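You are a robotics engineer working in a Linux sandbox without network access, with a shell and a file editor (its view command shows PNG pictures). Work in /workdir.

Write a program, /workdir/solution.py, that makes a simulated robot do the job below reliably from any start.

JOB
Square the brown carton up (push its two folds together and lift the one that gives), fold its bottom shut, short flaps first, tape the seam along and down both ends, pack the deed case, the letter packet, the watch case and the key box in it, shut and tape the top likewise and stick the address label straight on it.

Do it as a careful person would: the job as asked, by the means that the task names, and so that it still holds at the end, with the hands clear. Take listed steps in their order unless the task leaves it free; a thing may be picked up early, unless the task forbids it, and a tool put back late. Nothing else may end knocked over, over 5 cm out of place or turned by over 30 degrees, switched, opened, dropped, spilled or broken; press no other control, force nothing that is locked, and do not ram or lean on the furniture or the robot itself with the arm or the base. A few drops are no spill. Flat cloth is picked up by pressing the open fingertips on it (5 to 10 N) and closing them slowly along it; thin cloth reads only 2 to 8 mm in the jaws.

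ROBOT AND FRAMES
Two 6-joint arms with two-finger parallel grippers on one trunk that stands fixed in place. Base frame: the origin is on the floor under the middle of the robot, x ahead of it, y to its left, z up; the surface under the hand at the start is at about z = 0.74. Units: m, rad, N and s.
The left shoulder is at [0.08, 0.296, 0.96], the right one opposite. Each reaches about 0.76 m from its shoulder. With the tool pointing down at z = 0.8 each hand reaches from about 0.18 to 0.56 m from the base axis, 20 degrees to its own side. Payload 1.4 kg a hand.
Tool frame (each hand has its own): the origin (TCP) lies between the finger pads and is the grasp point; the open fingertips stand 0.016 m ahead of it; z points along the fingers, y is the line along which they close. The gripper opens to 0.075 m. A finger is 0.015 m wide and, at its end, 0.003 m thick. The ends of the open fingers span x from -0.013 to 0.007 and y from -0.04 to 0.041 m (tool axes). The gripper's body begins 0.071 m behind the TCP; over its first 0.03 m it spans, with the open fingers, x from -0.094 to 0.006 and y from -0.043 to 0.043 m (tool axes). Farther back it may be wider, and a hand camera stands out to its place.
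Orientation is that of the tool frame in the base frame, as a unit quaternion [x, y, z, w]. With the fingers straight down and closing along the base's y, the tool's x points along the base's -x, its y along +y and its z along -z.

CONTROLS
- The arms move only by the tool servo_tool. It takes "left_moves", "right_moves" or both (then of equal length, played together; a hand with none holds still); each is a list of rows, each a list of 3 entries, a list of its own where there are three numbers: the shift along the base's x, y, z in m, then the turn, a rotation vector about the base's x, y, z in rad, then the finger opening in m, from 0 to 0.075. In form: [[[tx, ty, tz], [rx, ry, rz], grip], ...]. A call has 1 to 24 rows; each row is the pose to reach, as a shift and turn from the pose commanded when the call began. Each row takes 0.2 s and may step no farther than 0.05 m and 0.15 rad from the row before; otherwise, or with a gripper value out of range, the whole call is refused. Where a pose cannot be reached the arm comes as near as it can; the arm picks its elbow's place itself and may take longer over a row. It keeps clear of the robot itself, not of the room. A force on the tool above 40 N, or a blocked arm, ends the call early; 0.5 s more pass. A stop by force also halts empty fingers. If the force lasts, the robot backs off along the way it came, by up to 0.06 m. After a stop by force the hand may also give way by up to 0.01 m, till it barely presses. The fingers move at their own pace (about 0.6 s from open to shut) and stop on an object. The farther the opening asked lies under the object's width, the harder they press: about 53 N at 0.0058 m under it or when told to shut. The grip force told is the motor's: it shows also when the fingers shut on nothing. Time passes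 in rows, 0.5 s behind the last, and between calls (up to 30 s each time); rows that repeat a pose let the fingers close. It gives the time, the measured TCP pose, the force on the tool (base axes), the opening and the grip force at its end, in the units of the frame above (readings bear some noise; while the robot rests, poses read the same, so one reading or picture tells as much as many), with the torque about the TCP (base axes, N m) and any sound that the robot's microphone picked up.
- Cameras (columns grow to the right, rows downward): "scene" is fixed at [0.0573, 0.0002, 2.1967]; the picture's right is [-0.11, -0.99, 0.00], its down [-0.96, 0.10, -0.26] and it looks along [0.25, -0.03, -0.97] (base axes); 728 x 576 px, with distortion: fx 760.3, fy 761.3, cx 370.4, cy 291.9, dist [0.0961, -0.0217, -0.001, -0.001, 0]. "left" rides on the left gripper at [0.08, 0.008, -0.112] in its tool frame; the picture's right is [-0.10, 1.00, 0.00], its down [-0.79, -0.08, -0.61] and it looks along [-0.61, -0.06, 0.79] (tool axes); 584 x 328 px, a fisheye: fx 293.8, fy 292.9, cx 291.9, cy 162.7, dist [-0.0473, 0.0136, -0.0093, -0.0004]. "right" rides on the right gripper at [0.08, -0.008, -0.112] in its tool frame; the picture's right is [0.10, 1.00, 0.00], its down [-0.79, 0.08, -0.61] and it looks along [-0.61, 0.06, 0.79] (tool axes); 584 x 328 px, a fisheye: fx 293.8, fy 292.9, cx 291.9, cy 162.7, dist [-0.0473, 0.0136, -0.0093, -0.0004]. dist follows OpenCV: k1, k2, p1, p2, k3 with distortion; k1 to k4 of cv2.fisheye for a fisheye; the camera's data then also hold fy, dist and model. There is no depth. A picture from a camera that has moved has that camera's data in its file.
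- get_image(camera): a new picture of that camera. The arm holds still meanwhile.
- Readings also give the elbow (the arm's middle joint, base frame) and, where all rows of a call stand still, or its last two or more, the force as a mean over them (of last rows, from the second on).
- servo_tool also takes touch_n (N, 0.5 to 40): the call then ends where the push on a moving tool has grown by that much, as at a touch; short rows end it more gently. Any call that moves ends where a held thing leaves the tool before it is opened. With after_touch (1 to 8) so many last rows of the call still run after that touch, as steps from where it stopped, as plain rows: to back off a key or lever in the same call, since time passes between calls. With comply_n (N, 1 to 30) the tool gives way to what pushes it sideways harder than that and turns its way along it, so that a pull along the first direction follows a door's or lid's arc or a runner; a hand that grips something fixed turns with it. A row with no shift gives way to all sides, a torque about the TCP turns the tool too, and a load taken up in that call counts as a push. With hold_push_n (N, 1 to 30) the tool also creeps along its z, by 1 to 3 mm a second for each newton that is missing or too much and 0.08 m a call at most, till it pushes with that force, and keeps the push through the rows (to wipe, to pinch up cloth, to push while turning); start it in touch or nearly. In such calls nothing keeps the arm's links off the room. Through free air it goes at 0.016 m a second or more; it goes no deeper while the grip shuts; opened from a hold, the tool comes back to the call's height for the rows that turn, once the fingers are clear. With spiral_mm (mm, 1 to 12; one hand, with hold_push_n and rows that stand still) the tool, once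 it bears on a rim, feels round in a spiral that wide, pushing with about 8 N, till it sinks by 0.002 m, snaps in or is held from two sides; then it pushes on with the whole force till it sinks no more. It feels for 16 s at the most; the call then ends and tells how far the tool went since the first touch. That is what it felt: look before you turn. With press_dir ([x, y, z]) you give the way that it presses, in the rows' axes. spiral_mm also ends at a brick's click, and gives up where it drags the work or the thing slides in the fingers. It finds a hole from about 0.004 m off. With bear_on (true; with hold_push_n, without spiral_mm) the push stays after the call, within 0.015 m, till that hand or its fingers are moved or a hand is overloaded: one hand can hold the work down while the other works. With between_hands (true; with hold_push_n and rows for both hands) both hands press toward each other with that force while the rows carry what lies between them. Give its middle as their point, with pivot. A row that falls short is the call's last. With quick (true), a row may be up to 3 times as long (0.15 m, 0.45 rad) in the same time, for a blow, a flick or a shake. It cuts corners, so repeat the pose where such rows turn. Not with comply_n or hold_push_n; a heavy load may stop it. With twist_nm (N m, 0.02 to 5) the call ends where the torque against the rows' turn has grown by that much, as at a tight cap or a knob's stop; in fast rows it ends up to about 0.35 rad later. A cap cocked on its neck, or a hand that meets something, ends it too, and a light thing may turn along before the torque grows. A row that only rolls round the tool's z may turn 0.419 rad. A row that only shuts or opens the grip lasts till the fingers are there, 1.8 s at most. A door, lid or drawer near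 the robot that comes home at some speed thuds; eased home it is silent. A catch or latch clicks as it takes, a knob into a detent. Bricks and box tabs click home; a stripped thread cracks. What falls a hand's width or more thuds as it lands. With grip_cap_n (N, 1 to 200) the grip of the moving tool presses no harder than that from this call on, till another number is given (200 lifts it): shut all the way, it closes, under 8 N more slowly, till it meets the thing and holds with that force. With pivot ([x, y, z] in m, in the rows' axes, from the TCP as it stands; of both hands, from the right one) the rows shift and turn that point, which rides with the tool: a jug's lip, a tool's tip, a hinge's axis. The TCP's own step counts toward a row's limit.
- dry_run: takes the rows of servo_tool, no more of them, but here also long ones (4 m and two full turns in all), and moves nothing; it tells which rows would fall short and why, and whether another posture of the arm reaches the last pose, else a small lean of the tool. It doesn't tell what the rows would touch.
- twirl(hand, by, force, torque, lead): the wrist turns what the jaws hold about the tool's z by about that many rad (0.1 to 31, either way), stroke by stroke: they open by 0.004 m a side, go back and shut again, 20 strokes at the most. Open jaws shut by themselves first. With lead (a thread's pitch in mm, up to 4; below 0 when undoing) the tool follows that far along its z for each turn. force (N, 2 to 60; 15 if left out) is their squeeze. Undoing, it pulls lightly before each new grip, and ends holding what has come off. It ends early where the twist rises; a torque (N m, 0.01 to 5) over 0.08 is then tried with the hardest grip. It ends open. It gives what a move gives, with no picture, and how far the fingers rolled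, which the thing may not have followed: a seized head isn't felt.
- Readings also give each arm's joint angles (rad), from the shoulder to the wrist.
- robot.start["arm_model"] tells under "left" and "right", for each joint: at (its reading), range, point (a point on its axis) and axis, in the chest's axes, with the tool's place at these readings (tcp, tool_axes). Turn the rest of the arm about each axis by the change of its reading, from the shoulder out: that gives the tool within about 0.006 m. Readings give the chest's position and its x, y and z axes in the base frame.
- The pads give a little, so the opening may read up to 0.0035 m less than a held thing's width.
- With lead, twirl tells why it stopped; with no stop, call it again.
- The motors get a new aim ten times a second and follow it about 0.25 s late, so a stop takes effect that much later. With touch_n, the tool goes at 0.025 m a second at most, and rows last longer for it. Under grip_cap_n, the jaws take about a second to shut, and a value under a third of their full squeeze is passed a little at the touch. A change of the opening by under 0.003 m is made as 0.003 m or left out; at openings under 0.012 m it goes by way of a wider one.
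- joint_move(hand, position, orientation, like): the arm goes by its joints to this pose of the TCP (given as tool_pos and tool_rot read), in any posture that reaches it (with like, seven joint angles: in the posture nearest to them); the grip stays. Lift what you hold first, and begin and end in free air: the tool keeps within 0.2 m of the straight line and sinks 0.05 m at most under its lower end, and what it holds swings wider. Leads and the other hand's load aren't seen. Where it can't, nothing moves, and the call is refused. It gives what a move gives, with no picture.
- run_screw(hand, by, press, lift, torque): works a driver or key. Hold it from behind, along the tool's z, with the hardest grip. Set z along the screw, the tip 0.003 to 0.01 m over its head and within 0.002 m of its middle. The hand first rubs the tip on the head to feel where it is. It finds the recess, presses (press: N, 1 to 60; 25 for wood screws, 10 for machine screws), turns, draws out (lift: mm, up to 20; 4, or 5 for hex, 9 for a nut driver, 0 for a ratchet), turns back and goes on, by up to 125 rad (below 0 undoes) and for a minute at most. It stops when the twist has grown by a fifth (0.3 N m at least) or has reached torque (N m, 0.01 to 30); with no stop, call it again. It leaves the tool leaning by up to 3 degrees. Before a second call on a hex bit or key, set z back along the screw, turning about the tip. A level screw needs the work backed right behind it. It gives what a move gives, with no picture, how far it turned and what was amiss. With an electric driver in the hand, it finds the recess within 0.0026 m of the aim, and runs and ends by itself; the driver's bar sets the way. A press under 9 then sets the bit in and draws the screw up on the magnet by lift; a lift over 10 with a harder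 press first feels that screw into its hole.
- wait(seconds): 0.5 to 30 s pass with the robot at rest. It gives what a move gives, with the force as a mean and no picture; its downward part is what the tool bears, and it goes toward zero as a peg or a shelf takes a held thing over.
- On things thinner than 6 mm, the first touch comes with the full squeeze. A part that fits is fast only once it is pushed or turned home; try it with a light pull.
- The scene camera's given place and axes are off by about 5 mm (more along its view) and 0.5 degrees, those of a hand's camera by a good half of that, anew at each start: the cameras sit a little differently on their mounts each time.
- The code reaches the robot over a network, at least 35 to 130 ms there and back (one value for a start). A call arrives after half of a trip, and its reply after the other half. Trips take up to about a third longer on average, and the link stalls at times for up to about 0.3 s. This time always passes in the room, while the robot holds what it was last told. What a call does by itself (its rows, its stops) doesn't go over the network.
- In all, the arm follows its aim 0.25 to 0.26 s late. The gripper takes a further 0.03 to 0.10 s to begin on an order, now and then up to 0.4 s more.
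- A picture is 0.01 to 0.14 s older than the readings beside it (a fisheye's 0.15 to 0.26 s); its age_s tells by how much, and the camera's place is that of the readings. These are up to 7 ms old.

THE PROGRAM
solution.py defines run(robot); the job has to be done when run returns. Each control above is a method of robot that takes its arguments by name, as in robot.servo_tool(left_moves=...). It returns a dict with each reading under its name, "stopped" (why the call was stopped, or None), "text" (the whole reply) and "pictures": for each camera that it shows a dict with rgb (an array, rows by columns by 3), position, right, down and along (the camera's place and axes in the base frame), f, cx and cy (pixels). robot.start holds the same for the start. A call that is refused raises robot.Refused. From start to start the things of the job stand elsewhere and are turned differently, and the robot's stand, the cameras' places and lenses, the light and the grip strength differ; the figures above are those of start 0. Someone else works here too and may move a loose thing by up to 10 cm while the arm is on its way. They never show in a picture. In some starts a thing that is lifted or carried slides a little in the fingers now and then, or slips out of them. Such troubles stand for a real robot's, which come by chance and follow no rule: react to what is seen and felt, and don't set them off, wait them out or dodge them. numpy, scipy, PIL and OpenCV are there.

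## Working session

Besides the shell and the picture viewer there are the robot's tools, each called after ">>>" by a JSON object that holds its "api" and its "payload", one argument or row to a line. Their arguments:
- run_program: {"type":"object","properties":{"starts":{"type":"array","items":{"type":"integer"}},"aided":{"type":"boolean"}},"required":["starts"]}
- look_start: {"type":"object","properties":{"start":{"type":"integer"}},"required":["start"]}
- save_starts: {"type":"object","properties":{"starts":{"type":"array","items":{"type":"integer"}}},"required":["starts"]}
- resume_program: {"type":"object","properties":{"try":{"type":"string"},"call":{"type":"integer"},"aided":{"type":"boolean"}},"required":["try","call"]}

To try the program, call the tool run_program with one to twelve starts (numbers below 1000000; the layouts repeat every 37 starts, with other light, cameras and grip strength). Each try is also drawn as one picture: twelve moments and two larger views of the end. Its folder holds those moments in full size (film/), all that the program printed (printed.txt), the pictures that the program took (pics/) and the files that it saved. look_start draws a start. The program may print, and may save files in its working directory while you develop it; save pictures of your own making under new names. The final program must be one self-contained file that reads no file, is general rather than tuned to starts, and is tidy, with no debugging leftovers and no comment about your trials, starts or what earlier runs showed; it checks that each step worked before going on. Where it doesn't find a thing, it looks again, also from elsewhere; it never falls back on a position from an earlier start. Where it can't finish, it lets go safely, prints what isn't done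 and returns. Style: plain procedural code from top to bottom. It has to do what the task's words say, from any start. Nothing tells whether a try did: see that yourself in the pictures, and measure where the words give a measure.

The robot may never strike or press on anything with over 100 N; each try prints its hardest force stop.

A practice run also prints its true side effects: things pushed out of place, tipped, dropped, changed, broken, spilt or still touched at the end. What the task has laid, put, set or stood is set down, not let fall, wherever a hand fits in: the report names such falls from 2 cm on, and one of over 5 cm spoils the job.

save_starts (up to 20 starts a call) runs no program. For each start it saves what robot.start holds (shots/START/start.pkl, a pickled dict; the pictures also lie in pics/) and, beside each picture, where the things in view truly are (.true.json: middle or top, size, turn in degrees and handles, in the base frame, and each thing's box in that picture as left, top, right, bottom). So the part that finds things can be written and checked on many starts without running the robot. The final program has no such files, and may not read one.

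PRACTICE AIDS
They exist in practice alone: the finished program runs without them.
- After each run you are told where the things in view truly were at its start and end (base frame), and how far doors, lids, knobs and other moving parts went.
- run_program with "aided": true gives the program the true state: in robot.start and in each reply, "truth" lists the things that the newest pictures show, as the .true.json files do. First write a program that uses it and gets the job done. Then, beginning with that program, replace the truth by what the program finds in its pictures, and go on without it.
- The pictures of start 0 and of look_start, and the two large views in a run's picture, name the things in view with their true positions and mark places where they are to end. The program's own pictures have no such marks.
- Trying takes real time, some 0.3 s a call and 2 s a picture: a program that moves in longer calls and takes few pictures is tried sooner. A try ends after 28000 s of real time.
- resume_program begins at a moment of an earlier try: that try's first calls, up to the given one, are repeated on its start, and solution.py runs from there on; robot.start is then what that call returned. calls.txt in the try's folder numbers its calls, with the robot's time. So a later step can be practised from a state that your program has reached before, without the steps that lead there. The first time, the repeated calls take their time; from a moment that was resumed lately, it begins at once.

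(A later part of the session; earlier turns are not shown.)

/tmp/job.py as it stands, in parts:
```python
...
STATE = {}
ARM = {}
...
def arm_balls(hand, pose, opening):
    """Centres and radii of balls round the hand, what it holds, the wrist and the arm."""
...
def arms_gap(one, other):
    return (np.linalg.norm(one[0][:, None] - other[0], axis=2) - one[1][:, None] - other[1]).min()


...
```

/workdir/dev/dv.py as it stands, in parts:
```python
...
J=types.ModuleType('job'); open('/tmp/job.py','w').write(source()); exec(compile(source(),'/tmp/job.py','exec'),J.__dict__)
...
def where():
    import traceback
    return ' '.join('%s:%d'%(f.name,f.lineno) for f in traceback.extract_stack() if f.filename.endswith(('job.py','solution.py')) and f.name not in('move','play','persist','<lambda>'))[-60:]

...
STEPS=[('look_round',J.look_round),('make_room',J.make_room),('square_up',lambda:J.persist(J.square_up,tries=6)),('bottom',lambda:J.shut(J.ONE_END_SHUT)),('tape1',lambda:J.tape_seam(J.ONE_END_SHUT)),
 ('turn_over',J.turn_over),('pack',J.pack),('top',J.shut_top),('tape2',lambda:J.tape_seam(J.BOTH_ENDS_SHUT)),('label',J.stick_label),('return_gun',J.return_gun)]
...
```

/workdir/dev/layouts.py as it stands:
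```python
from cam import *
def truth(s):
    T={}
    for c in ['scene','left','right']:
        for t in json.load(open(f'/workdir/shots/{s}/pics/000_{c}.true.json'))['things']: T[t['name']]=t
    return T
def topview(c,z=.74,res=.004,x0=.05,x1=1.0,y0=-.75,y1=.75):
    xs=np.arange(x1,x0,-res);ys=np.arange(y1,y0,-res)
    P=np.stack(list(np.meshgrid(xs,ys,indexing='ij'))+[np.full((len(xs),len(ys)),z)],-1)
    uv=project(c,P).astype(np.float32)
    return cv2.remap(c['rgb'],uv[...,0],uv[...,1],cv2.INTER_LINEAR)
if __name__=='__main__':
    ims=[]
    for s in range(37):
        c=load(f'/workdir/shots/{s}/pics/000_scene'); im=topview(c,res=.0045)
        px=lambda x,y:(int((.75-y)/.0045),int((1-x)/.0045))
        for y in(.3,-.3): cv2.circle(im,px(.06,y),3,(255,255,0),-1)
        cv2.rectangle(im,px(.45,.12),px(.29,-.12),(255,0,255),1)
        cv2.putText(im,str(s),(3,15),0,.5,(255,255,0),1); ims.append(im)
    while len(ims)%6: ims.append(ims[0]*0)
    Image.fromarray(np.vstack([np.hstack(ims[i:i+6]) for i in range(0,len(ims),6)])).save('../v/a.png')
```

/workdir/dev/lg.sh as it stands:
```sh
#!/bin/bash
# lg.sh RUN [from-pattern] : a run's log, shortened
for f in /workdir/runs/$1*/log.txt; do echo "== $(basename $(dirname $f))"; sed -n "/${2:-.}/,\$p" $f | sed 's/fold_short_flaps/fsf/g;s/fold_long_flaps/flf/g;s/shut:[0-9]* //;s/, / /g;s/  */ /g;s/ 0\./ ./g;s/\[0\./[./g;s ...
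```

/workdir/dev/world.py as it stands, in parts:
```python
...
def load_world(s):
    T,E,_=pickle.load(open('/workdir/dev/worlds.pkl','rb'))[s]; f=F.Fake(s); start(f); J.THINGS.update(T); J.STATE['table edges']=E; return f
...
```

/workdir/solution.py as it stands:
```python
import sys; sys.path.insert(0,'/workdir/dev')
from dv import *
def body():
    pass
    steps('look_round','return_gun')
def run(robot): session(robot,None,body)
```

View /workdir/runs/134_start111/film.png

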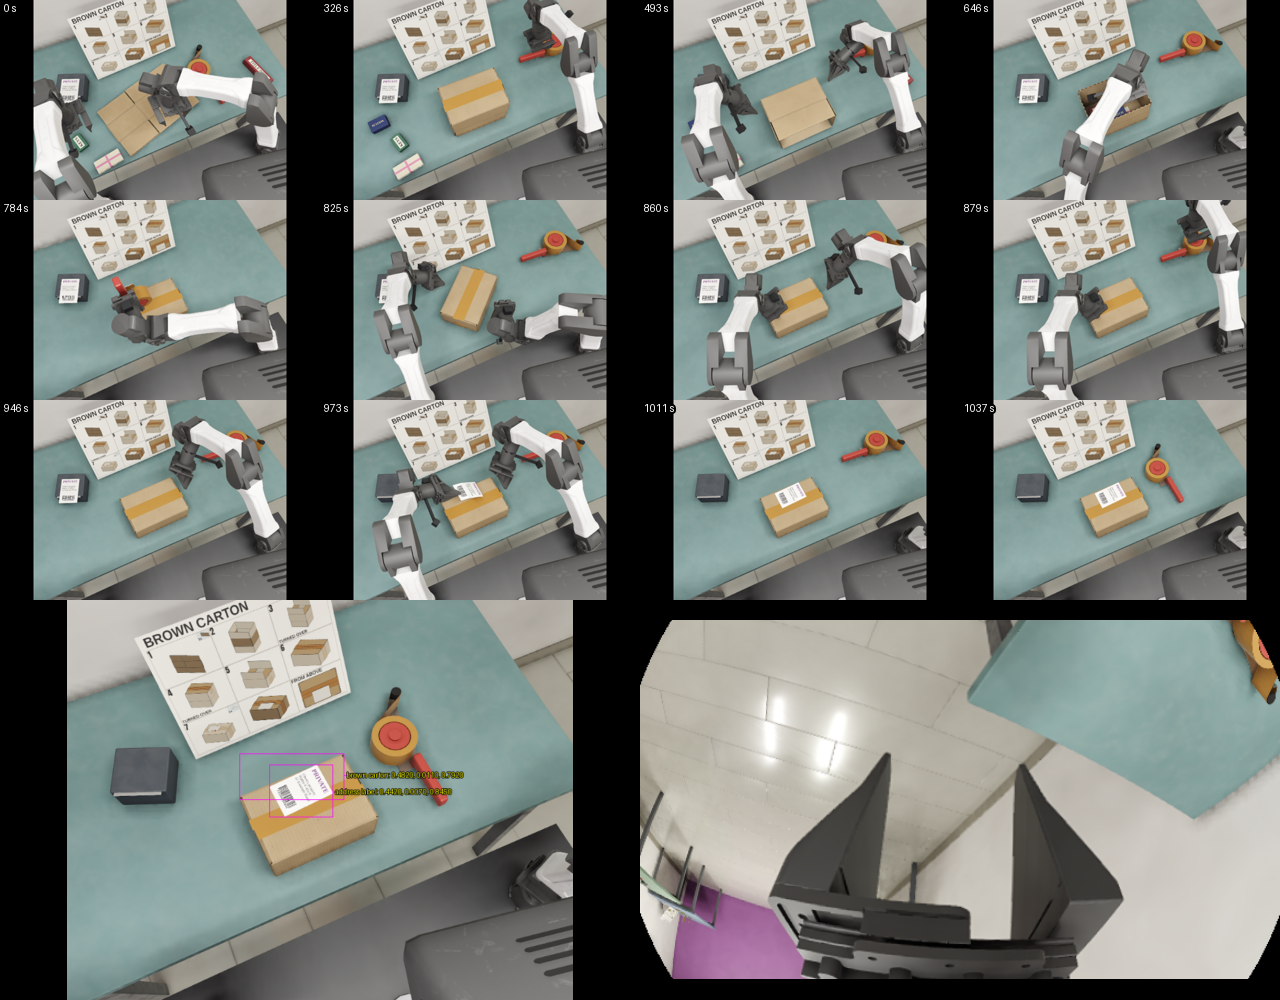

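```bash
cd /workdir && cat dev/src/f_flaps.py; tail -n 6 runs/134_start112/log.txt | cut -c1-400; tail -n 3 runs/134_start112/calls.txt | cut -c1-600
```

```text
# ---------------------------------------------------------------- folding the flaps
# A rim is (middle, axes) of the carton's upper opening: x across it, away from the robot, y along it, z up.
# A flap is named by the direction in which its wall faces.

CARD = 0.0032


def on_flap(hand, rim, side, fold=0.0, lean=0.0, tilt=0.3, opening=CARD, force=0.0, reach=0.05, aside=0.015):
    """The outer finger's tip on the outer face of a flap that is folded in by an angle. The tool leans
    outward across the hinge, and is tilted along it toward its camera's side."""
    camera = -X if side[1] else SIDE[hand] * Y
    along, face = Z * np.cos(fold) - side * np.sin(fold), side * np.cos(fold) + Z * np.sin(fold)
    point = side * [0.08, 0.12, 0] - 0.004 * abs(side[1]) * Z + aside * camera + reach * along + CARD * face
    leaning = rot(lean * np.cross(Z, side))
    axes = leaning @ axes_from(-Z * np.cos(tilt) - camera * np.sin(tilt), camera)
    return tip_pose(rim[0] + rim[1] @ (point - leaning @ side * opening / 2), rim[1] @ axes, rim[1] @ face * -force)


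def astride_short_flaps(rim, angle, **options):
    """Both hands astride the short flaps, when the end walls stand at an angle to the long walls."""
    axes = rim[1] @ yawed(angle - np.pi / 2)
    return {hand: on_flap(hand, (rim[0] + 0.12 * s * (rim[1] - axes)[:, 1], axes), s * Y, **options)
            for hand, s in SIDE.items()}


def on_far_flap(rim, fold, aside=0.093, tilt=1.3):
    """The right jaws round the far long flap, from its end."""
    return on_flap("right", rim, X, fold, -fold, tilt, aside=aside)


def against_near_flap(rim, fold, opening, force=0.0, gap=0.0):
    """The side of the left hand's farther fingertip on the near long flap."""
    pose = on_flap("left", rim, -X, fold, 0.1 + 0.13 * fold, 1.0, -opening, force, 0.062, 0.02)
    return shifted(pose, 0.004 * Z - rim[1] @ X * (gap + 0.005 * np.cos(fold)), pose[2])


def astride_seam(rim, push, above=0.0, back=0.0):
    """The left fingertips on the shut flaps, one on either side of the seam."""
    return tip_pose(rim[0] + rim[1] @ [0, 0.075 + back, above + 0.002], rim[1] @ axes_from(rot(-0.6 * X) @ -Z, Y), rim[1] @ push)


def braced(hand, poses):
    """One hand's poses, while the other hand stays and pushes back as hard."""
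    other = other_hand(hand)
    stay = shifted(ARM[other]["aim"], 0, *ARM[other]["aim"][2:])
    return {hand: poses, other: [shifted(stay, 0, stay[2] * Z - pose[2] * [1, 1, 0]) for pose in poses]}


def lag_of(hand, way=None):
    """How far the point that bears on the work stays behind its aim, in a direction or else in that of its push."""
    aim, true = ARM[hand]["aim"], true_pose(hand)
    return (aim[0] - true[0] + (aim[1] - true[1]) @ ARM[hand]["point"]) @ unit(aim[2] if way is None else way)


def push_flap(hand, pose_at, stages, force):
    """Pushes a flap through stages (fold, opening), harder where the finger lags. Tells the force that it took."""
    for start, end in zip(stages, stages[1:]):
        steps = np.linspace(start, end, 2 + int(10 * (end[0] - start[0])))[1:]
        play(braced(hand, [pose_at(*step, force) for step in steps]), {hand: end[1]})
        while end != stages[-1] and lag_of(hand) > 0.004:
            force += 0.5 + 150 * lag_of(hand)
            if force > 20:
                raise Trouble("a flap does not fold")
            play(braced(hand, [pose_at(*end, force)]))
    return force


def fold_short_flap(hand, rim, end, aside):
    """Bends the flap in between the jaws, opens them and pushes it on with the outer finger."""
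    def pose_at(fold, opening, force):
        return on_flap(hand, rim, SIDE[hand] * Y, fold, np.interp(fold, [0.3, 0.75, 1.57, 2, 3.1], [-0.3, 0, 0.2, 0, -0.25]),
                       np.interp(fold, [0.3, 1.1], [0.3, 0.1]), opening, force + np.interp(fold, [2.5, 3.1], [0, 2]),
                       np.interp(fold, [0.3, 0.6, 1.3, 2.4], [0.05, 0.064, 0.064, 0.042]), aside)

    move({hand: [on_flap(hand, rim, SIDE[hand] * Y, fold, -fold, aside=aside) for fold in np.linspace(0, 0.3, 4)]}, 0.015)
    push_flap(hand, pose_at, [(0.3, 0.014), (0.6, 0.03), (0.9, 0.04), (end, 0.04)], 4.5)


def fold_short_flaps(rim):
    """The right flap is creased far enough to stay down; the left one is held till the far long flap traps it."""
    fold_short_flap("right", rim, 3.15, 0.015)
    pause(2)
    play(braced("right", [on_flap("right", rim, -Y, fold, 0.3 - 0.17 * fold, 0.1, 0.04, 0, 0.045) for fold in np.linspace(3, 0.5, 10)]))
    move({"right": [on_flap("right", rim, -Y, 0, 0.3, 0.3, 0.04, reach=0.1),
                    shifted(on_flap("right", rim, -Y, 0, 0.5, 0.3, 0.04, reach=0.08), -0.08 * Y)],
          "left": [on_flap("left", rim, Y)]})
    travel({"right": on_far_flap(rim, 0, 0.145, 1.15)})
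    move({"right": [on_far_flap(rim, 0)]}, 0.012)
    pinch(["right"])
    set_opening(["left"], 0.014)
    fold_short_flap("left", rim, 1.65, 0.045)
    play({"right": [on_far_flap(rim, fold) for fold in np.linspace(0, 0.75, 9)]})
    move({"left": [on_flap("left", rim, Y, 1.2, 0.3, 0.1, 0.04, 0, 0.065, 0.045),
                   shifted(on_flap("left", rim, Y, 0, 0.5, 0.2, 0.04, reach=0.07, aside=0.04), 0.08 * Y)]})


def fold_long_flaps(rim):
    """Folds the near flap against the hold on the far one, then that one too. The left hand ends holding both down."""
    folds = [fold for fold in np.arange(0.85, 1.36, 0.05) if reach_margin("right", on_far_flap(rim, fold)) > 0.02] or [0.75]
    play({"right": [on_far_flap(rim, fold) for fold in np.linspace(0.75, folds[-1], 6)]})
    set_opening(["left"], 0)
    travel({"left": against_near_flap(rim, 0, 0, gap=0.04)})
    move({"left": [against_near_flap(rim, 0, 0)]}, 0.01)
    ARM["right"]["point"] = TIP + 0.1 * Z
    force = push_flap("left", partial(against_near_flap, rim), [(0, 0), (0.3, 0.013), (0.55, 0.025)], 6)
    play({"right": [shifted(on_far_flap(rim, fold), 0, ARM["right"]["aim"][2]) for fold in np.linspace(folds[-1], 0.7, 6)]})
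    force = push_flap("left", partial(against_near_flap, rim), [(0.55, 0.025), (0.9, 0.04), (1.57, OPEN)], force)
    carry_nothing("right")
    pushing = [shifted(pose, 0.004 * Z, pose[2]) for t in np.linspace(0, 1, 12)
               for pose in [on_flap("right", rim, X, 0.5 + 1.07 * t, 0, 1.0, 0.05, force * t, 0.06, 0.05)]]
    move({"right": [on_far_flap(rim, 0.55), pushing[0]]}, 0.01, jaws={"right": 0.05})
    play(braced("right", pushing))
    STATE["holding push"] = -(2 * force + 2) * Z
    move({"left": [shifted(against_near_flap(rim, 1.57, OPEN), up * Z) for up in (0, 0.02)],
          "right": [shifted(pushing[-1], 0, -1.7 * force * Z)]}, 0.01)
    move({"left": [astride_seam(rim, 0 * Z, 0.025)]}, 0.015, jaws={"left": 0.05})
    move({"left": [astride_seam(rim, 0 * Z), astride_seam(rim, -force * Z)]}, 0.01)
    move({"right": [shifted(pushing[-1], by) for by in (0.01 * Z, 0.05 * Z - 0.08 * Y)],
          "left": [astride_seam(rim, STATE["holding push"])]}, 0.01)


def pinch(hands):
    set_opening(hands, 0)
    if not all(0.0012 < opening_of(hand) < 0.008 for hand in hands):
        raise Trouble("a flap is not between the fingers")


def take_short_flaps(height, angle):
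    rim = top_of(height)
    set_opening(HANDS, 0.05)
    travel(astride_short_flaps(rim, angle, reach=0.1, tilt=0.5))
    expect_carton()
    move(together([astride_short_flaps(rim, angle)]), 0.015)
    pinch(HANDS)


def bring_square(height, angle):
    """Takes the carton by its short flaps to the work spot, and its walls a little past square and back."""
    take_short_flaps(height, angle)
    start, end = spot_of("carton"), STATE["work spot"]
    stages = [*np.linspace([*start[:2], wrap(start[2], np.pi), angle], [*end, 1.57 + 0.25 * (1.57 - angle)], 6),
              [*end, 1.57 + 0.08 * (1.57 - angle)]]
    move(together([astride_short_flaps((placed(height * Z, stage), yawed(stage[2])), stage[3]) for stage in stages]), 0.01, 0.06)
    note("carton", end, tube(height + 0.08))


def square_up():
    """Opens the carton and stands it up, unless it is seen to stand already, and brings its walls square."""
    park()
    if THINGS["carton"]["body"][:, 2].max() < 0.2 or not find_carton(open_tube, angles=(0.6, 1.0, 1.4)):
        slide_flat(STATE["opening spot"])
        raise_walls()
        stand_up()
    bring_square(0.182, locate_carton(open_tube, (0.6, 1.0, 1.4)))


def shut(height):
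    """Folds the flaps of the carton that is held by the short ones, and keeps the left hand on them."""
    rim = top_of(height - CARD / 2)
    fold_short_flaps(rim)
    fold_long_flaps(rim)


def shut_top():
    persist(lambda: bring_square(BOTH_ENDS_SHUT - CARD / 2, locate_carton(tube(ONE_END_SHUT))))
    shut(BOTH_ENDS_SHUT)
   NOTE t197 left hand out of reach, approached as far as the arm can: row 1 (row 1: the arm would meet the other arm; short by 0.008 m and 0.035 rad)
   NOTE t197 right hand out of reach, approached as far as the arm can: row 1 (row 1: the arm would meet the other arm; short by 0.014 m and 0.07 rad)
   NOTE t198 left hand out of reach, approached as far as the arm can: row 1 (row 1: the arm would meet the other arm; short by 0.008 m and 0.035 rad)
   NOTE t198 right hand out of reach, approached as far as the arm can: row 1 (row 1: the arm would meet the other arm; short by 0.008 m and 0.035 rad)
FAILED t198 Trouble('the right arm fell short') body:5 steps:242 shut:1379 fold_short_flaps:1300 fold_short_flap:1295 push_flap:1283 play:37 play:264 send:243
end C [0.333, 0.0, 0.874] yaw -87.0 tilt 91 | I [0.415, 0.005, 0.918] | lebo 2 | leto -1 | lewa 89 | ribo 14 | riwa 89
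130 196.7 s servo_tool
131 198.0 s servo_tool
132 198.0 s get_image
```

```bash
cd /workdir && dev/lg.sh 134_start112 . 220 | tail -n 22; cat dev/src/b_route.py
```

```text
 aside key box [ .494 .276 -.822] [ .49 .3 -1.61]
 find gun scene [ .537 -.278 -.052] .93 err None
 find gun right None err False
 find gun scene [ .535 -.281 -.083] .94 err (array([-5. -3.]) 0)
 find gun scene [ .386 -.528 .725] .86 err (array([-6. .]) 2)
# square_up t121
 lying t127 .035 [ .436 .074 -.209] true ([.443 .077 .742] -102.0)
 lying t140 .035 [ .431 .068 -.049] true ([.438 .071 .742] -93.0)
 carton t144 90 [ .431 .067 -.052] 1.00 [ .637 .903 4.555 200. ] true ([.393 .073 .823] -93.0)
 carton t144 2 [ .43 .064 -.046] .95 [.653 .617 4.431 3.68 ] true ([.393 .073 .823] -93.0)
 felt l -5.5 r -1.0
 WARN {('l' 'table'): (-.003 0 6)} run:6 body:5 square_up:1371 raise_walls:1060
 carton t162 90 [ .432 .069 -.045] .98 [ .807 .644 6.527 200. ] true ([.394 .071 .823] -93.0)
 carton t182 48 [ .394 -.03 .578] .77 [ 1.151 1.056 8.995 14.755] true ([.389 .028 .916] -57.0) bb 2
 carton t187 90 [ .395 -.03 .573] .65 [ 1.108 1.279 8.585 200. ] true ([.389 .028 .916] -57.0) bb 2 lt -1
# bottom t194
 NOTE t197 left hand out of reach approached as far as the arm can: row 1 (row 1: the arm would meet the other arm; short by .008 m and .035 rad)
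 NOTE t197 right hand out of reach approached as far as the arm can: row 1 (row 1: the arm would meet the other arm; short by .014 m and .07 rad)
 NOTE t198 left hand out of reach approached as far as the arm can: row 1 (row 1: the arm would meet the other arm; short by .008 m and .035 rad)
 NOTE t198 right hand out of reach approached as far as the arm can: row 1 (row 1: the arm would meet the other arm; short by .008 m and .035 rad)
FAILED t198 Trouble('the right arm fell short') body:5 steps:242 fsf:1300 fold_short_flap:1295 push_flap:1283 play:37 play:264 send:243
end C [.333 .0 .874] yaw -87.0 tilt 91 | I [.415 .005 .918] | lebo 2 | leto -1 | lewa 89 | ribo 14 | riwa 89


# ---------------------------------------------------------------- finding a free way

def other_hand(hand):
    return HANDS[1 - HANDS.index(hand)]


def gaps(hand, pose, beside=None, ignore=(), opening=None):
    """How far the arm stays from the table, the robot, the other arm (its balls) and each known thing."""
    centres, radii = balls = arm_balls(hand, pose, ARM[hand]["opening"] if opening is None else opening)
    found = [(centres[:, 2] - radii).min() - TABLE, box_gap(centres, radii, MOUNTING_PLATE) - 0.005]
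    found += [box_gap(centres, radii, box) for name, thing in THINGS.items() if name not in ignore
              for box in thing["boxes"]]
    return np.array(found + ([arms_gap(balls, beside) - 0.01] if beside else []))


def room(hand, poses, opening, ignore=("carton",)):
    """How freely the arm takes some poses: the least of its gaps and of its joints' margins."""
    least = min(0.12 * reach_margin(hand, pose) for pose in poses)
    if least < 0.005:
        return least - 0.1
    for pose in poses:
        found = gaps(hand, pose, None, ignore, opening)
        least = min(least, found[1:].min(), 3 * found[0] + 0.025)
    return least


def balls_now(hand):
    return arm_balls(hand, ARM[hand]["aim"], ARM[hand]["opening"])


def swing(hand, a, b, pace):
    """Poses along which the joints go evenly from one set of angles to another."""
    coarse = [chain(hand, q)[:2] for q in np.linspace(a, b, 7)]
    count = sum(steps_between(p, r, 0.004 * pace, 0.0135 * pace) for p, r in zip(coarse, coarse[1:]))
    return [chain(hand, q)[:2] for q in np.linspace(a, b, count // 10 + 2)[1:]]


def route(hand, goal, beside, pace):
    """A way that keeps clear of everything, through up to two halts; None if there is none."""
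    start = ARM[hand]["aim"]
    first, last = joints_for(hand, start), joints_for(hand, goal)
    if last is None or arms_gap(arm_balls(hand, goal, ARM[hand]["opening"]), beside) < 0.005:
        return None
    needed = np.minimum(np.minimum(gaps(hand, start, beside), gaps(hand, goal, beside)) - 0.003, 0.022)
    random = np.random.default_rng(0)
    ways = [[]]
    for spread in np.linspace(0.15, 0.9, 150):
        shares = np.sort(random.uniform(0, 1, random.integers(1, 3)))
        halts = [first + (last - first) * t + random.normal(0, spread, 6) * [0.6, 0.6, 0.6, 1, 1, 1] - [0, 0.2, 0.1, 0, 0, 0]
                 for t in shares]
        ways.append([np.clip(q, JOINT_LOW + 0.15, JOINT_HIGH - 0.15) for q in halts])
    ways = sorted(([first, *halts, last] for halts in ways), key=lambda w: np.linalg.norm(np.diff(w, axis=0), axis=1).sum())
    for way in ways:
        path = [pose for a, b in zip(way, way[1:]) for pose in swing(hand, a, b, pace)]
        if all((gaps(hand, pose, beside) >= needed).all() and reach_margin(hand, pose) > -0.02 for pose in path):
            return path
    return None


def travel(goals, pace=1.0):
    """Takes hands through free air to poses: at once where that is safe, else one after the other."""
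    for order in (list(goals), list(goals)[::-1]):
        balls, paths = {hand: balls_now(hand) for hand in HANDS}, {}
        for hand in order:
            paths[hand] = route(hand, goals[hand], balls[other_hand(hand)], pace)
            balls[hand] = arm_balls(hand, goals[hand], ARM[hand]["opening"])
        if all(paths.values()):
            break
    else:
        raise Trouble("there is no free way for the arm")
    at_once = len(paths) == 2 and all(
        arms_gap(*(arm_balls(hand, path[min(i, len(path) - 1)], OPEN) for hand, path in paths.items())) > 0.03
        for i in range(max(map(len, paths.values()))))
    for group in [paths] if at_once else [{hand: path} for hand, path in paths.items()]:
        play(group)


def park_pose(hand):
    """The pose beside the robot in which an arm hides least of the table from the scene camera."""
    eye = STATE["scene eye"]
    sights = unit(np.array(list(itertools.product((0.25, 0.35, 0.45, 0.55), np.arange(-0.4, 0.41, 0.1), [TABLE]))) - eye)

    def hidden(pose):
        centres, radii = arm_balls(hand, pose, OPEN)
        return (np.linalg.norm(np.cross(sights[:, None], centres - eye), axis=2) < radii).any(1).sum() // 3

    return min((chain(hand, [-1.2, *bends, 1.57, 0])[:2] for bends in ((-0.25, 1.9, 1.2), (1.0, 0.9, 0.3))), key=hidden)


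def park(hands=HANDS):
    travel({hand: park_pose(hand) for hand in hands})


def feel_table(poses):
    """Lowers hands to poses in which the fingertips should just touch the table, and on till they do.
    Notes for each how much higher than thought the table is."""
    heights, depth = {hand: np.inf for hand in poses}, -0.006
    while heights:
        if depth > 0.02:
            raise Trouble("the table is not to be felt")
        move({hand: [shifted(poses[hand], -depth * Z)] * 2 for hand in heights}, 0.008)
        for hand, before in list(heights.items()):
            place, axes = true_pose(hand)
            heights[hand] = (place + axes @ TIP - poses[hand][0] - poses[hand][1] @ TIP)[2]
            if before - heights[hand] < 0.001:
                ARM[hand]["felt"] += heights.pop(hand)
        depth += 0.004


def withdraw(hands):
    """Takes empty hands off the work, back along their fingers."""
    for hand in hands:
        if len(ARM[hand]["held balls"]) and opening_of(hand) > 0.012:
            continue
        carry_nothing(hand)
        pose = ARM[hand]["aim"] = true_pose(hand)
        set_opening([hand], min(OPEN, opening_of(hand) + 0.02), grip_cap_n=200)
        ends = [shifted(pose, length * unit(0.5 * Z - pose[1] @ Z)) for length in (0.1, 0.06, 0.03)]
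        for end in [end for end in ends if reach_margin(hand, end) > 0 and gaps(hand, end)[1] > 0][:1]:
            move({hand: [end]}, 0.015)


def persist(step, *arguments, free=HANDS, tries=4):
    """Runs a step, and after a trouble runs it again from its beginning."""
    for _ in range(tries - 1):
        try:
            return step(*arguments)
        except Trouble:
            withdraw(free)
    return step(*arguments)
```

View /workdir/runs/134_start112/film.png

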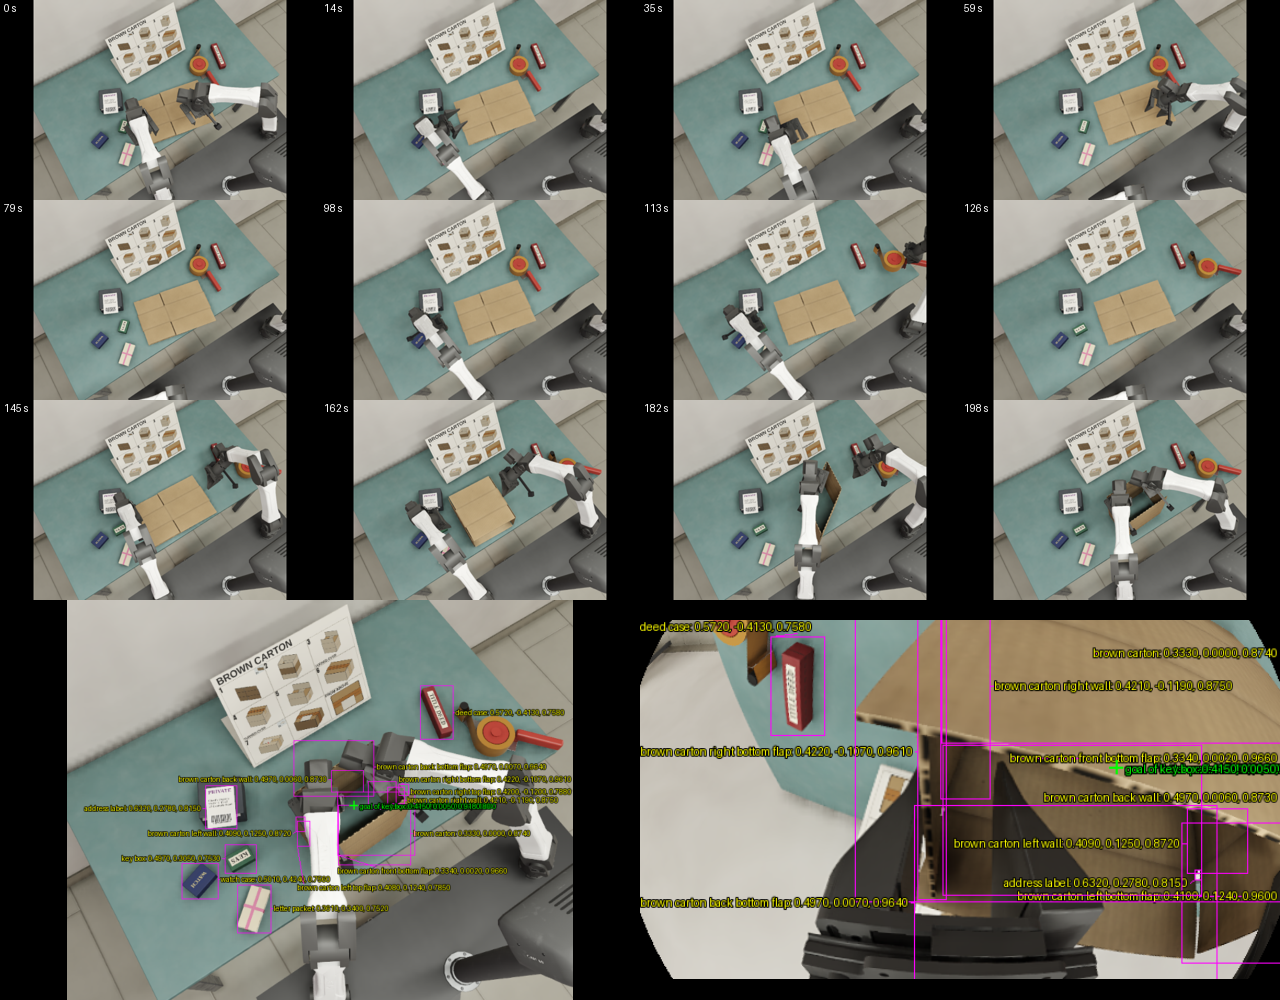

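```bash
cd /workdir && cat dev/plans.py | cut -c1-220; sed -n 1,75p dev/dv.py | cut -c1-220
```

```text
"""runs the whole job on the kinematic stand-in for some layouts"""
import sys,time; sys.path.insert(0,'/workdir/dev')
from world import *
import dv
ims=[]; last=sys.argv[2] if len(sys.argv)>2 else 'return_gun'
for s in eval(sys.argv[1]):
    J.STATE.clear(); load_world(s); t0=time.time(); before=dict(J.THINGS); print('==',s)
    try:
        for name,step in dv.STEPS[1:]:
            step()
            if name=='make_room':
                im=draw(s,{'k':{'boxes':J.STATE['kept free']}},fill=False); draw(s,before,im,False); ims.append(draw(s,None,im))
                print('   flat',J.STATE['opening spot'],'work',J.STATE['work spot'],'gun',J.STATE["gun's stand"],'%.3f'%J.gun_room(J.STATE["gun's stand"],J.gun_grip(*J.TAPING_GRIP)))
            if name==last: break
    except J.Trouble as e: print('   TROUBLE',name,e)
    print('   t %.0f cpu %.0f'%(J.STATE['reply']['time_s'],time.time()-t0))
sheet(ims,4)
"""dev harness: builds the program from src/, adds logging, checkpoints and truth"""
import glob,os,pickle,sys,types,copy
import numpy as np
np.set_printoptions(precision=3,suppress=True,linewidth=170)
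def source(): return ''.join(open(f).read() for f in sorted(glob.glob('/workdir/dev/src/*.py')))
J=types.ModuleType('job'); open('/tmp/job.py','w').write(source()); exec(compile(source(),'/tmp/job.py','exec'),J.__dict__)
STOPLEN=[110]; TR={}; LOG=[]; VIEWS=[]
def fake(): return type(getattr(J.STATE['robot'],'robot',J.STATE['robot'])).__name__=='Fake'
class Spy:
    def __init__(s,r): s.robot=r; s.start=r.start; s.Refused=r.Refused
    def servo_tool(s,**k):
        r=s.robot.servo_tool(**k)
        if r['stopped']: print('   STOP t%.0f'%r['time_s'],r['stopped'][11:].split('(the read')[0].split(';')[0].replace('the force on the tool passed its limit at',''),where()[-36:],*['%s %s F%s<-%s'%(h[0]+'*'*(h+'_move
        for l in r['text'].split('\n'):
            if 'heard: rip' in l: continue
            if 'stops so far' not in l and not l.startswith(('time_s','left_','right_','chest','left joints','right joints','stopped')): print('   NOTE t%.0f'%r['time_s'],l[:170])
        return r
    def wait(s,**k): return s.robot.wait(**k)
    def joint_move(s,**k): return s.robot.joint_move(**k)
    def get_image(s,camera):
        r=s.robot.get_image(camera=camera)
        for t in r.get('truth') or []: TR[t['name']]=t
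        s.last=r; return r
_play=J.play
def play(paths,jaws=(),**k):
    worst={}
    for h,P in paths.items():
        o=J.other_hand(h)
        for i,p in enumerate(P):
            op=paths[o][min(i,len(paths[o])-1)] if o in paths else J.ARM[o]['aim']
            names=['table','plate']+[n for n,t in J.THINGS.items() for b in t['boxes']]+['arm','ik']
            g=np.r_[J.gaps(h,p,J.arm_balls(o,op,J.ARM[o]['opening'])),min(J.reach_margin(h,p),.01)]; g[0]+=.006; g[-2]+=.005
            for n,d in zip(names,g):
                if n not in QUIET and d<worst.get((h[0],n),(-.002,))[0]: worst[h[0],n]=(round(float(d),3),i,len(P))
    if worst: print('   WARN',worst,where())
    if not fake() and any(n=='plate' and v[0]<-.012 or n=='ik' and v[0]<-.1 for (h,n),v in worst.items()): raise RuntimeError('plate or ik')
    _play(paths,jaws,**k); return True
QUIET={'carton'}
J.play=play
_look=J.look
def look(c):
    v=_look(c); VIEWS.append(v); v['rgb']=J.STATE['robot'].last['pictures'][c]['rgb']; v['lens']={k:x for k,x in J.STATE['robot'].last['pictures'][c].items() if k!='rgb'}
    v['truth']=J.STATE['robot'].last.get('truth'); v['arm']=copy.deepcopy(J.ARM); v['t']=J.STATE['reply']['time_s']; return v
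J.look=look
def start(robot,name=None):
    spy=Spy(robot)
    if 'left_tool_pos' not in spy.start: spy.start=robot.wait(seconds=.5)
    J.begin(spy)
    if name:
        a,b,c,t=pickle.load(open('/workdir/dev/ck/%s.pkl'%name,'rb')); J.STATE.update(a); [J.ARM[h].update(b[h]) for h in b]; J.THINGS.update(c); TR.update(t)
        if fake(): robot.cmd={h:J.ARM[h]['sent'] for h in J.HANDS}; J.STATE['reply']=robot.out()
def state(): return {k:v for k,v in J.STATE.items() if k not in('robot','reply') and k[0]!='rays'}
def mark(name):
    if fake(): return
    J.pause()
    pickle.dump((state(),J.ARM,J.THINGS,TR),open('/workdir/dev/ck/%s.pkl'%name,'wb'))
    open('/workdir/dev/ck/%s.txt'%name,'w').write('%s %.1f'%(os.getcwd(),J.STATE['reply']['time_s']))
def finish():
    if fake(): return
    pickle.dump(([{k:x for k,x in v.items() if k not in('rays','colour')} for v in VIEWS],LOG,state(),J.ARM,J.THINGS),open('views.pkl','wb'))
def st(h,tag=''):
    if fake(): return
    p,R=J.true_pose(h); a=J.ARM[h]['aim']; r=J.STATE['reply']
    print(tag,h[0],'t%.0f'%r['time_s'],p,'err',((p-a[0])*1000).round(1),np.degrees(J.rotvec(R@a[1].T)).round(1),'F',r[h+'_force'],'w',r[h+'_gripper_width'])
def carton(tag='',cam='scene'):
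    J.look(cam); out=[]
    for t in J.STATE['robot'].last.get('truth') or []:
        n=t['name']
        if n=='brown carton': out.append('C %s yaw %s tilt %s'%(t['centre'],t['yaw'],t['tilt']))
        elif n=='brown carton inside': out.append('I %s'%t['top'])
        elif n.startswith('brown carton') and 'now' in t and abs(t['now'])>=1 and 'back wall' not in n: out.append(''.join(w[:2] for w in n.split()[2:4])+' %.0f'%t['now'])
    print(tag,'' if fake() else ' | '.join(sorted(out)))
def load(run):
    """offline: views of a run, with the program's state as at its end"""
    d=sorted(glob.glob('/workdir/runs/*'),key=os.path.getmtime)[-1] if run=='last' else glob.glob('/workdir/runs/%s*'%run)[0]
```

```bash
cd /workdir && cat > dev/armgap.py <<'E'
import sys; sys.path.insert(0,'/workdir/dev')
from world import *
import dv,io,contextlib
W={}
_s=J.send
def send(rows,o):
    n=len(next(iter(rows.values())))
    g=min(J.arms_gap(*[J.arm_balls(h,rows[h][i][:2] if h in rows else J.ARM[h]['sent'],rows[h][i][2] if h in rows else J.ARM[h]['opening']) for h in J.HANDS]) for i in range(n))
    k=' '.join(w for w in dv.where().split() if not w.startswith(('send','play','<mod','<lam','move:'))); W[k]=min(W.get(k,1),g)
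    return _s(rows,o)
J.send=send
for s in eval(sys.argv[1]):
    J.STATE.clear(); load_world(s)
    with contextlib.redirect_stdout(io.StringIO()):
        for name,step in dv.STEPS[1:]: step()
for k,g in sorted(W.items(),key=lambda a:a[1])[:14]: print('%.3f'%g,k[-90:])
E
time python dev/armgap.py '[1,5]'; sed -n 1278,1283p /tmp/job.py; sed -n 76,140p dev/dv.py | grep -n "def " | cut -c1-150
```

```text
0.011 79 fold_short_flaps:1300 fold_short_flap:1295 push_flap:1278
0.022 shut:1379 fold_short_flaps:1300 fold_short_flap:1294
0.022 op:1385 shut:1379 fold_short_flaps:1300 fold_short_flap:1294
0.044 tape_seam:1667 tape_once:1658 lay_strip:1525
0.044 tape_seam:1670 tape_once:1658 lay_strip:1525
0.046 square_up:1370 slide_flat:1129 drag:1118
0.050 square_up:1370 slide_flat:1129 drag:1117 travel:383
0.050 shut:1379 fold_short_flaps:1302
0.050 shut_top:1385 shut:1379 fold_short_flaps:1302
0.055 e_up:1373 bring_square:1358 take_short_flaps:1350 travel:383
0.064 tape_seam:1667 tape_once:1658 lay_strip:1522 roll:1493
0.064 tape_seam:1670 tape_once:1658 lay_strip:1522 roll:1493
0.071 stick_label:1971
0.071 stick_label:1970
        play(braced(hand, [pose_at(*step, force) for step in steps]), {hand: end[1]})
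        while end != stages[-1] and lag_of(hand) > 0.004:
            force += 0.5 + 150 * lag_of(hand)
            if force > 20:
                raise Trouble("a flap does not fold")
            play(braced(hand, [pose_at(*end, force)]))
8:def pixels(v,P):
12:def from_truth(s):
22:def walls(t=''):
31:def true_rim(look=True):
39:def gun_spot():
41:def gun(tag='',cams=('scene',)):
47:def P(*a,**k): assert J.play(*a,**k)
48:def M(*a,**k): J.move(*a,**k)
51:def roller(tag,rim):
57:def find_carton(*a,**k):
64:def pick_gun(g,s=None):
real	0m20.547s
user	0m19.880s
sys	0m0.220s
```

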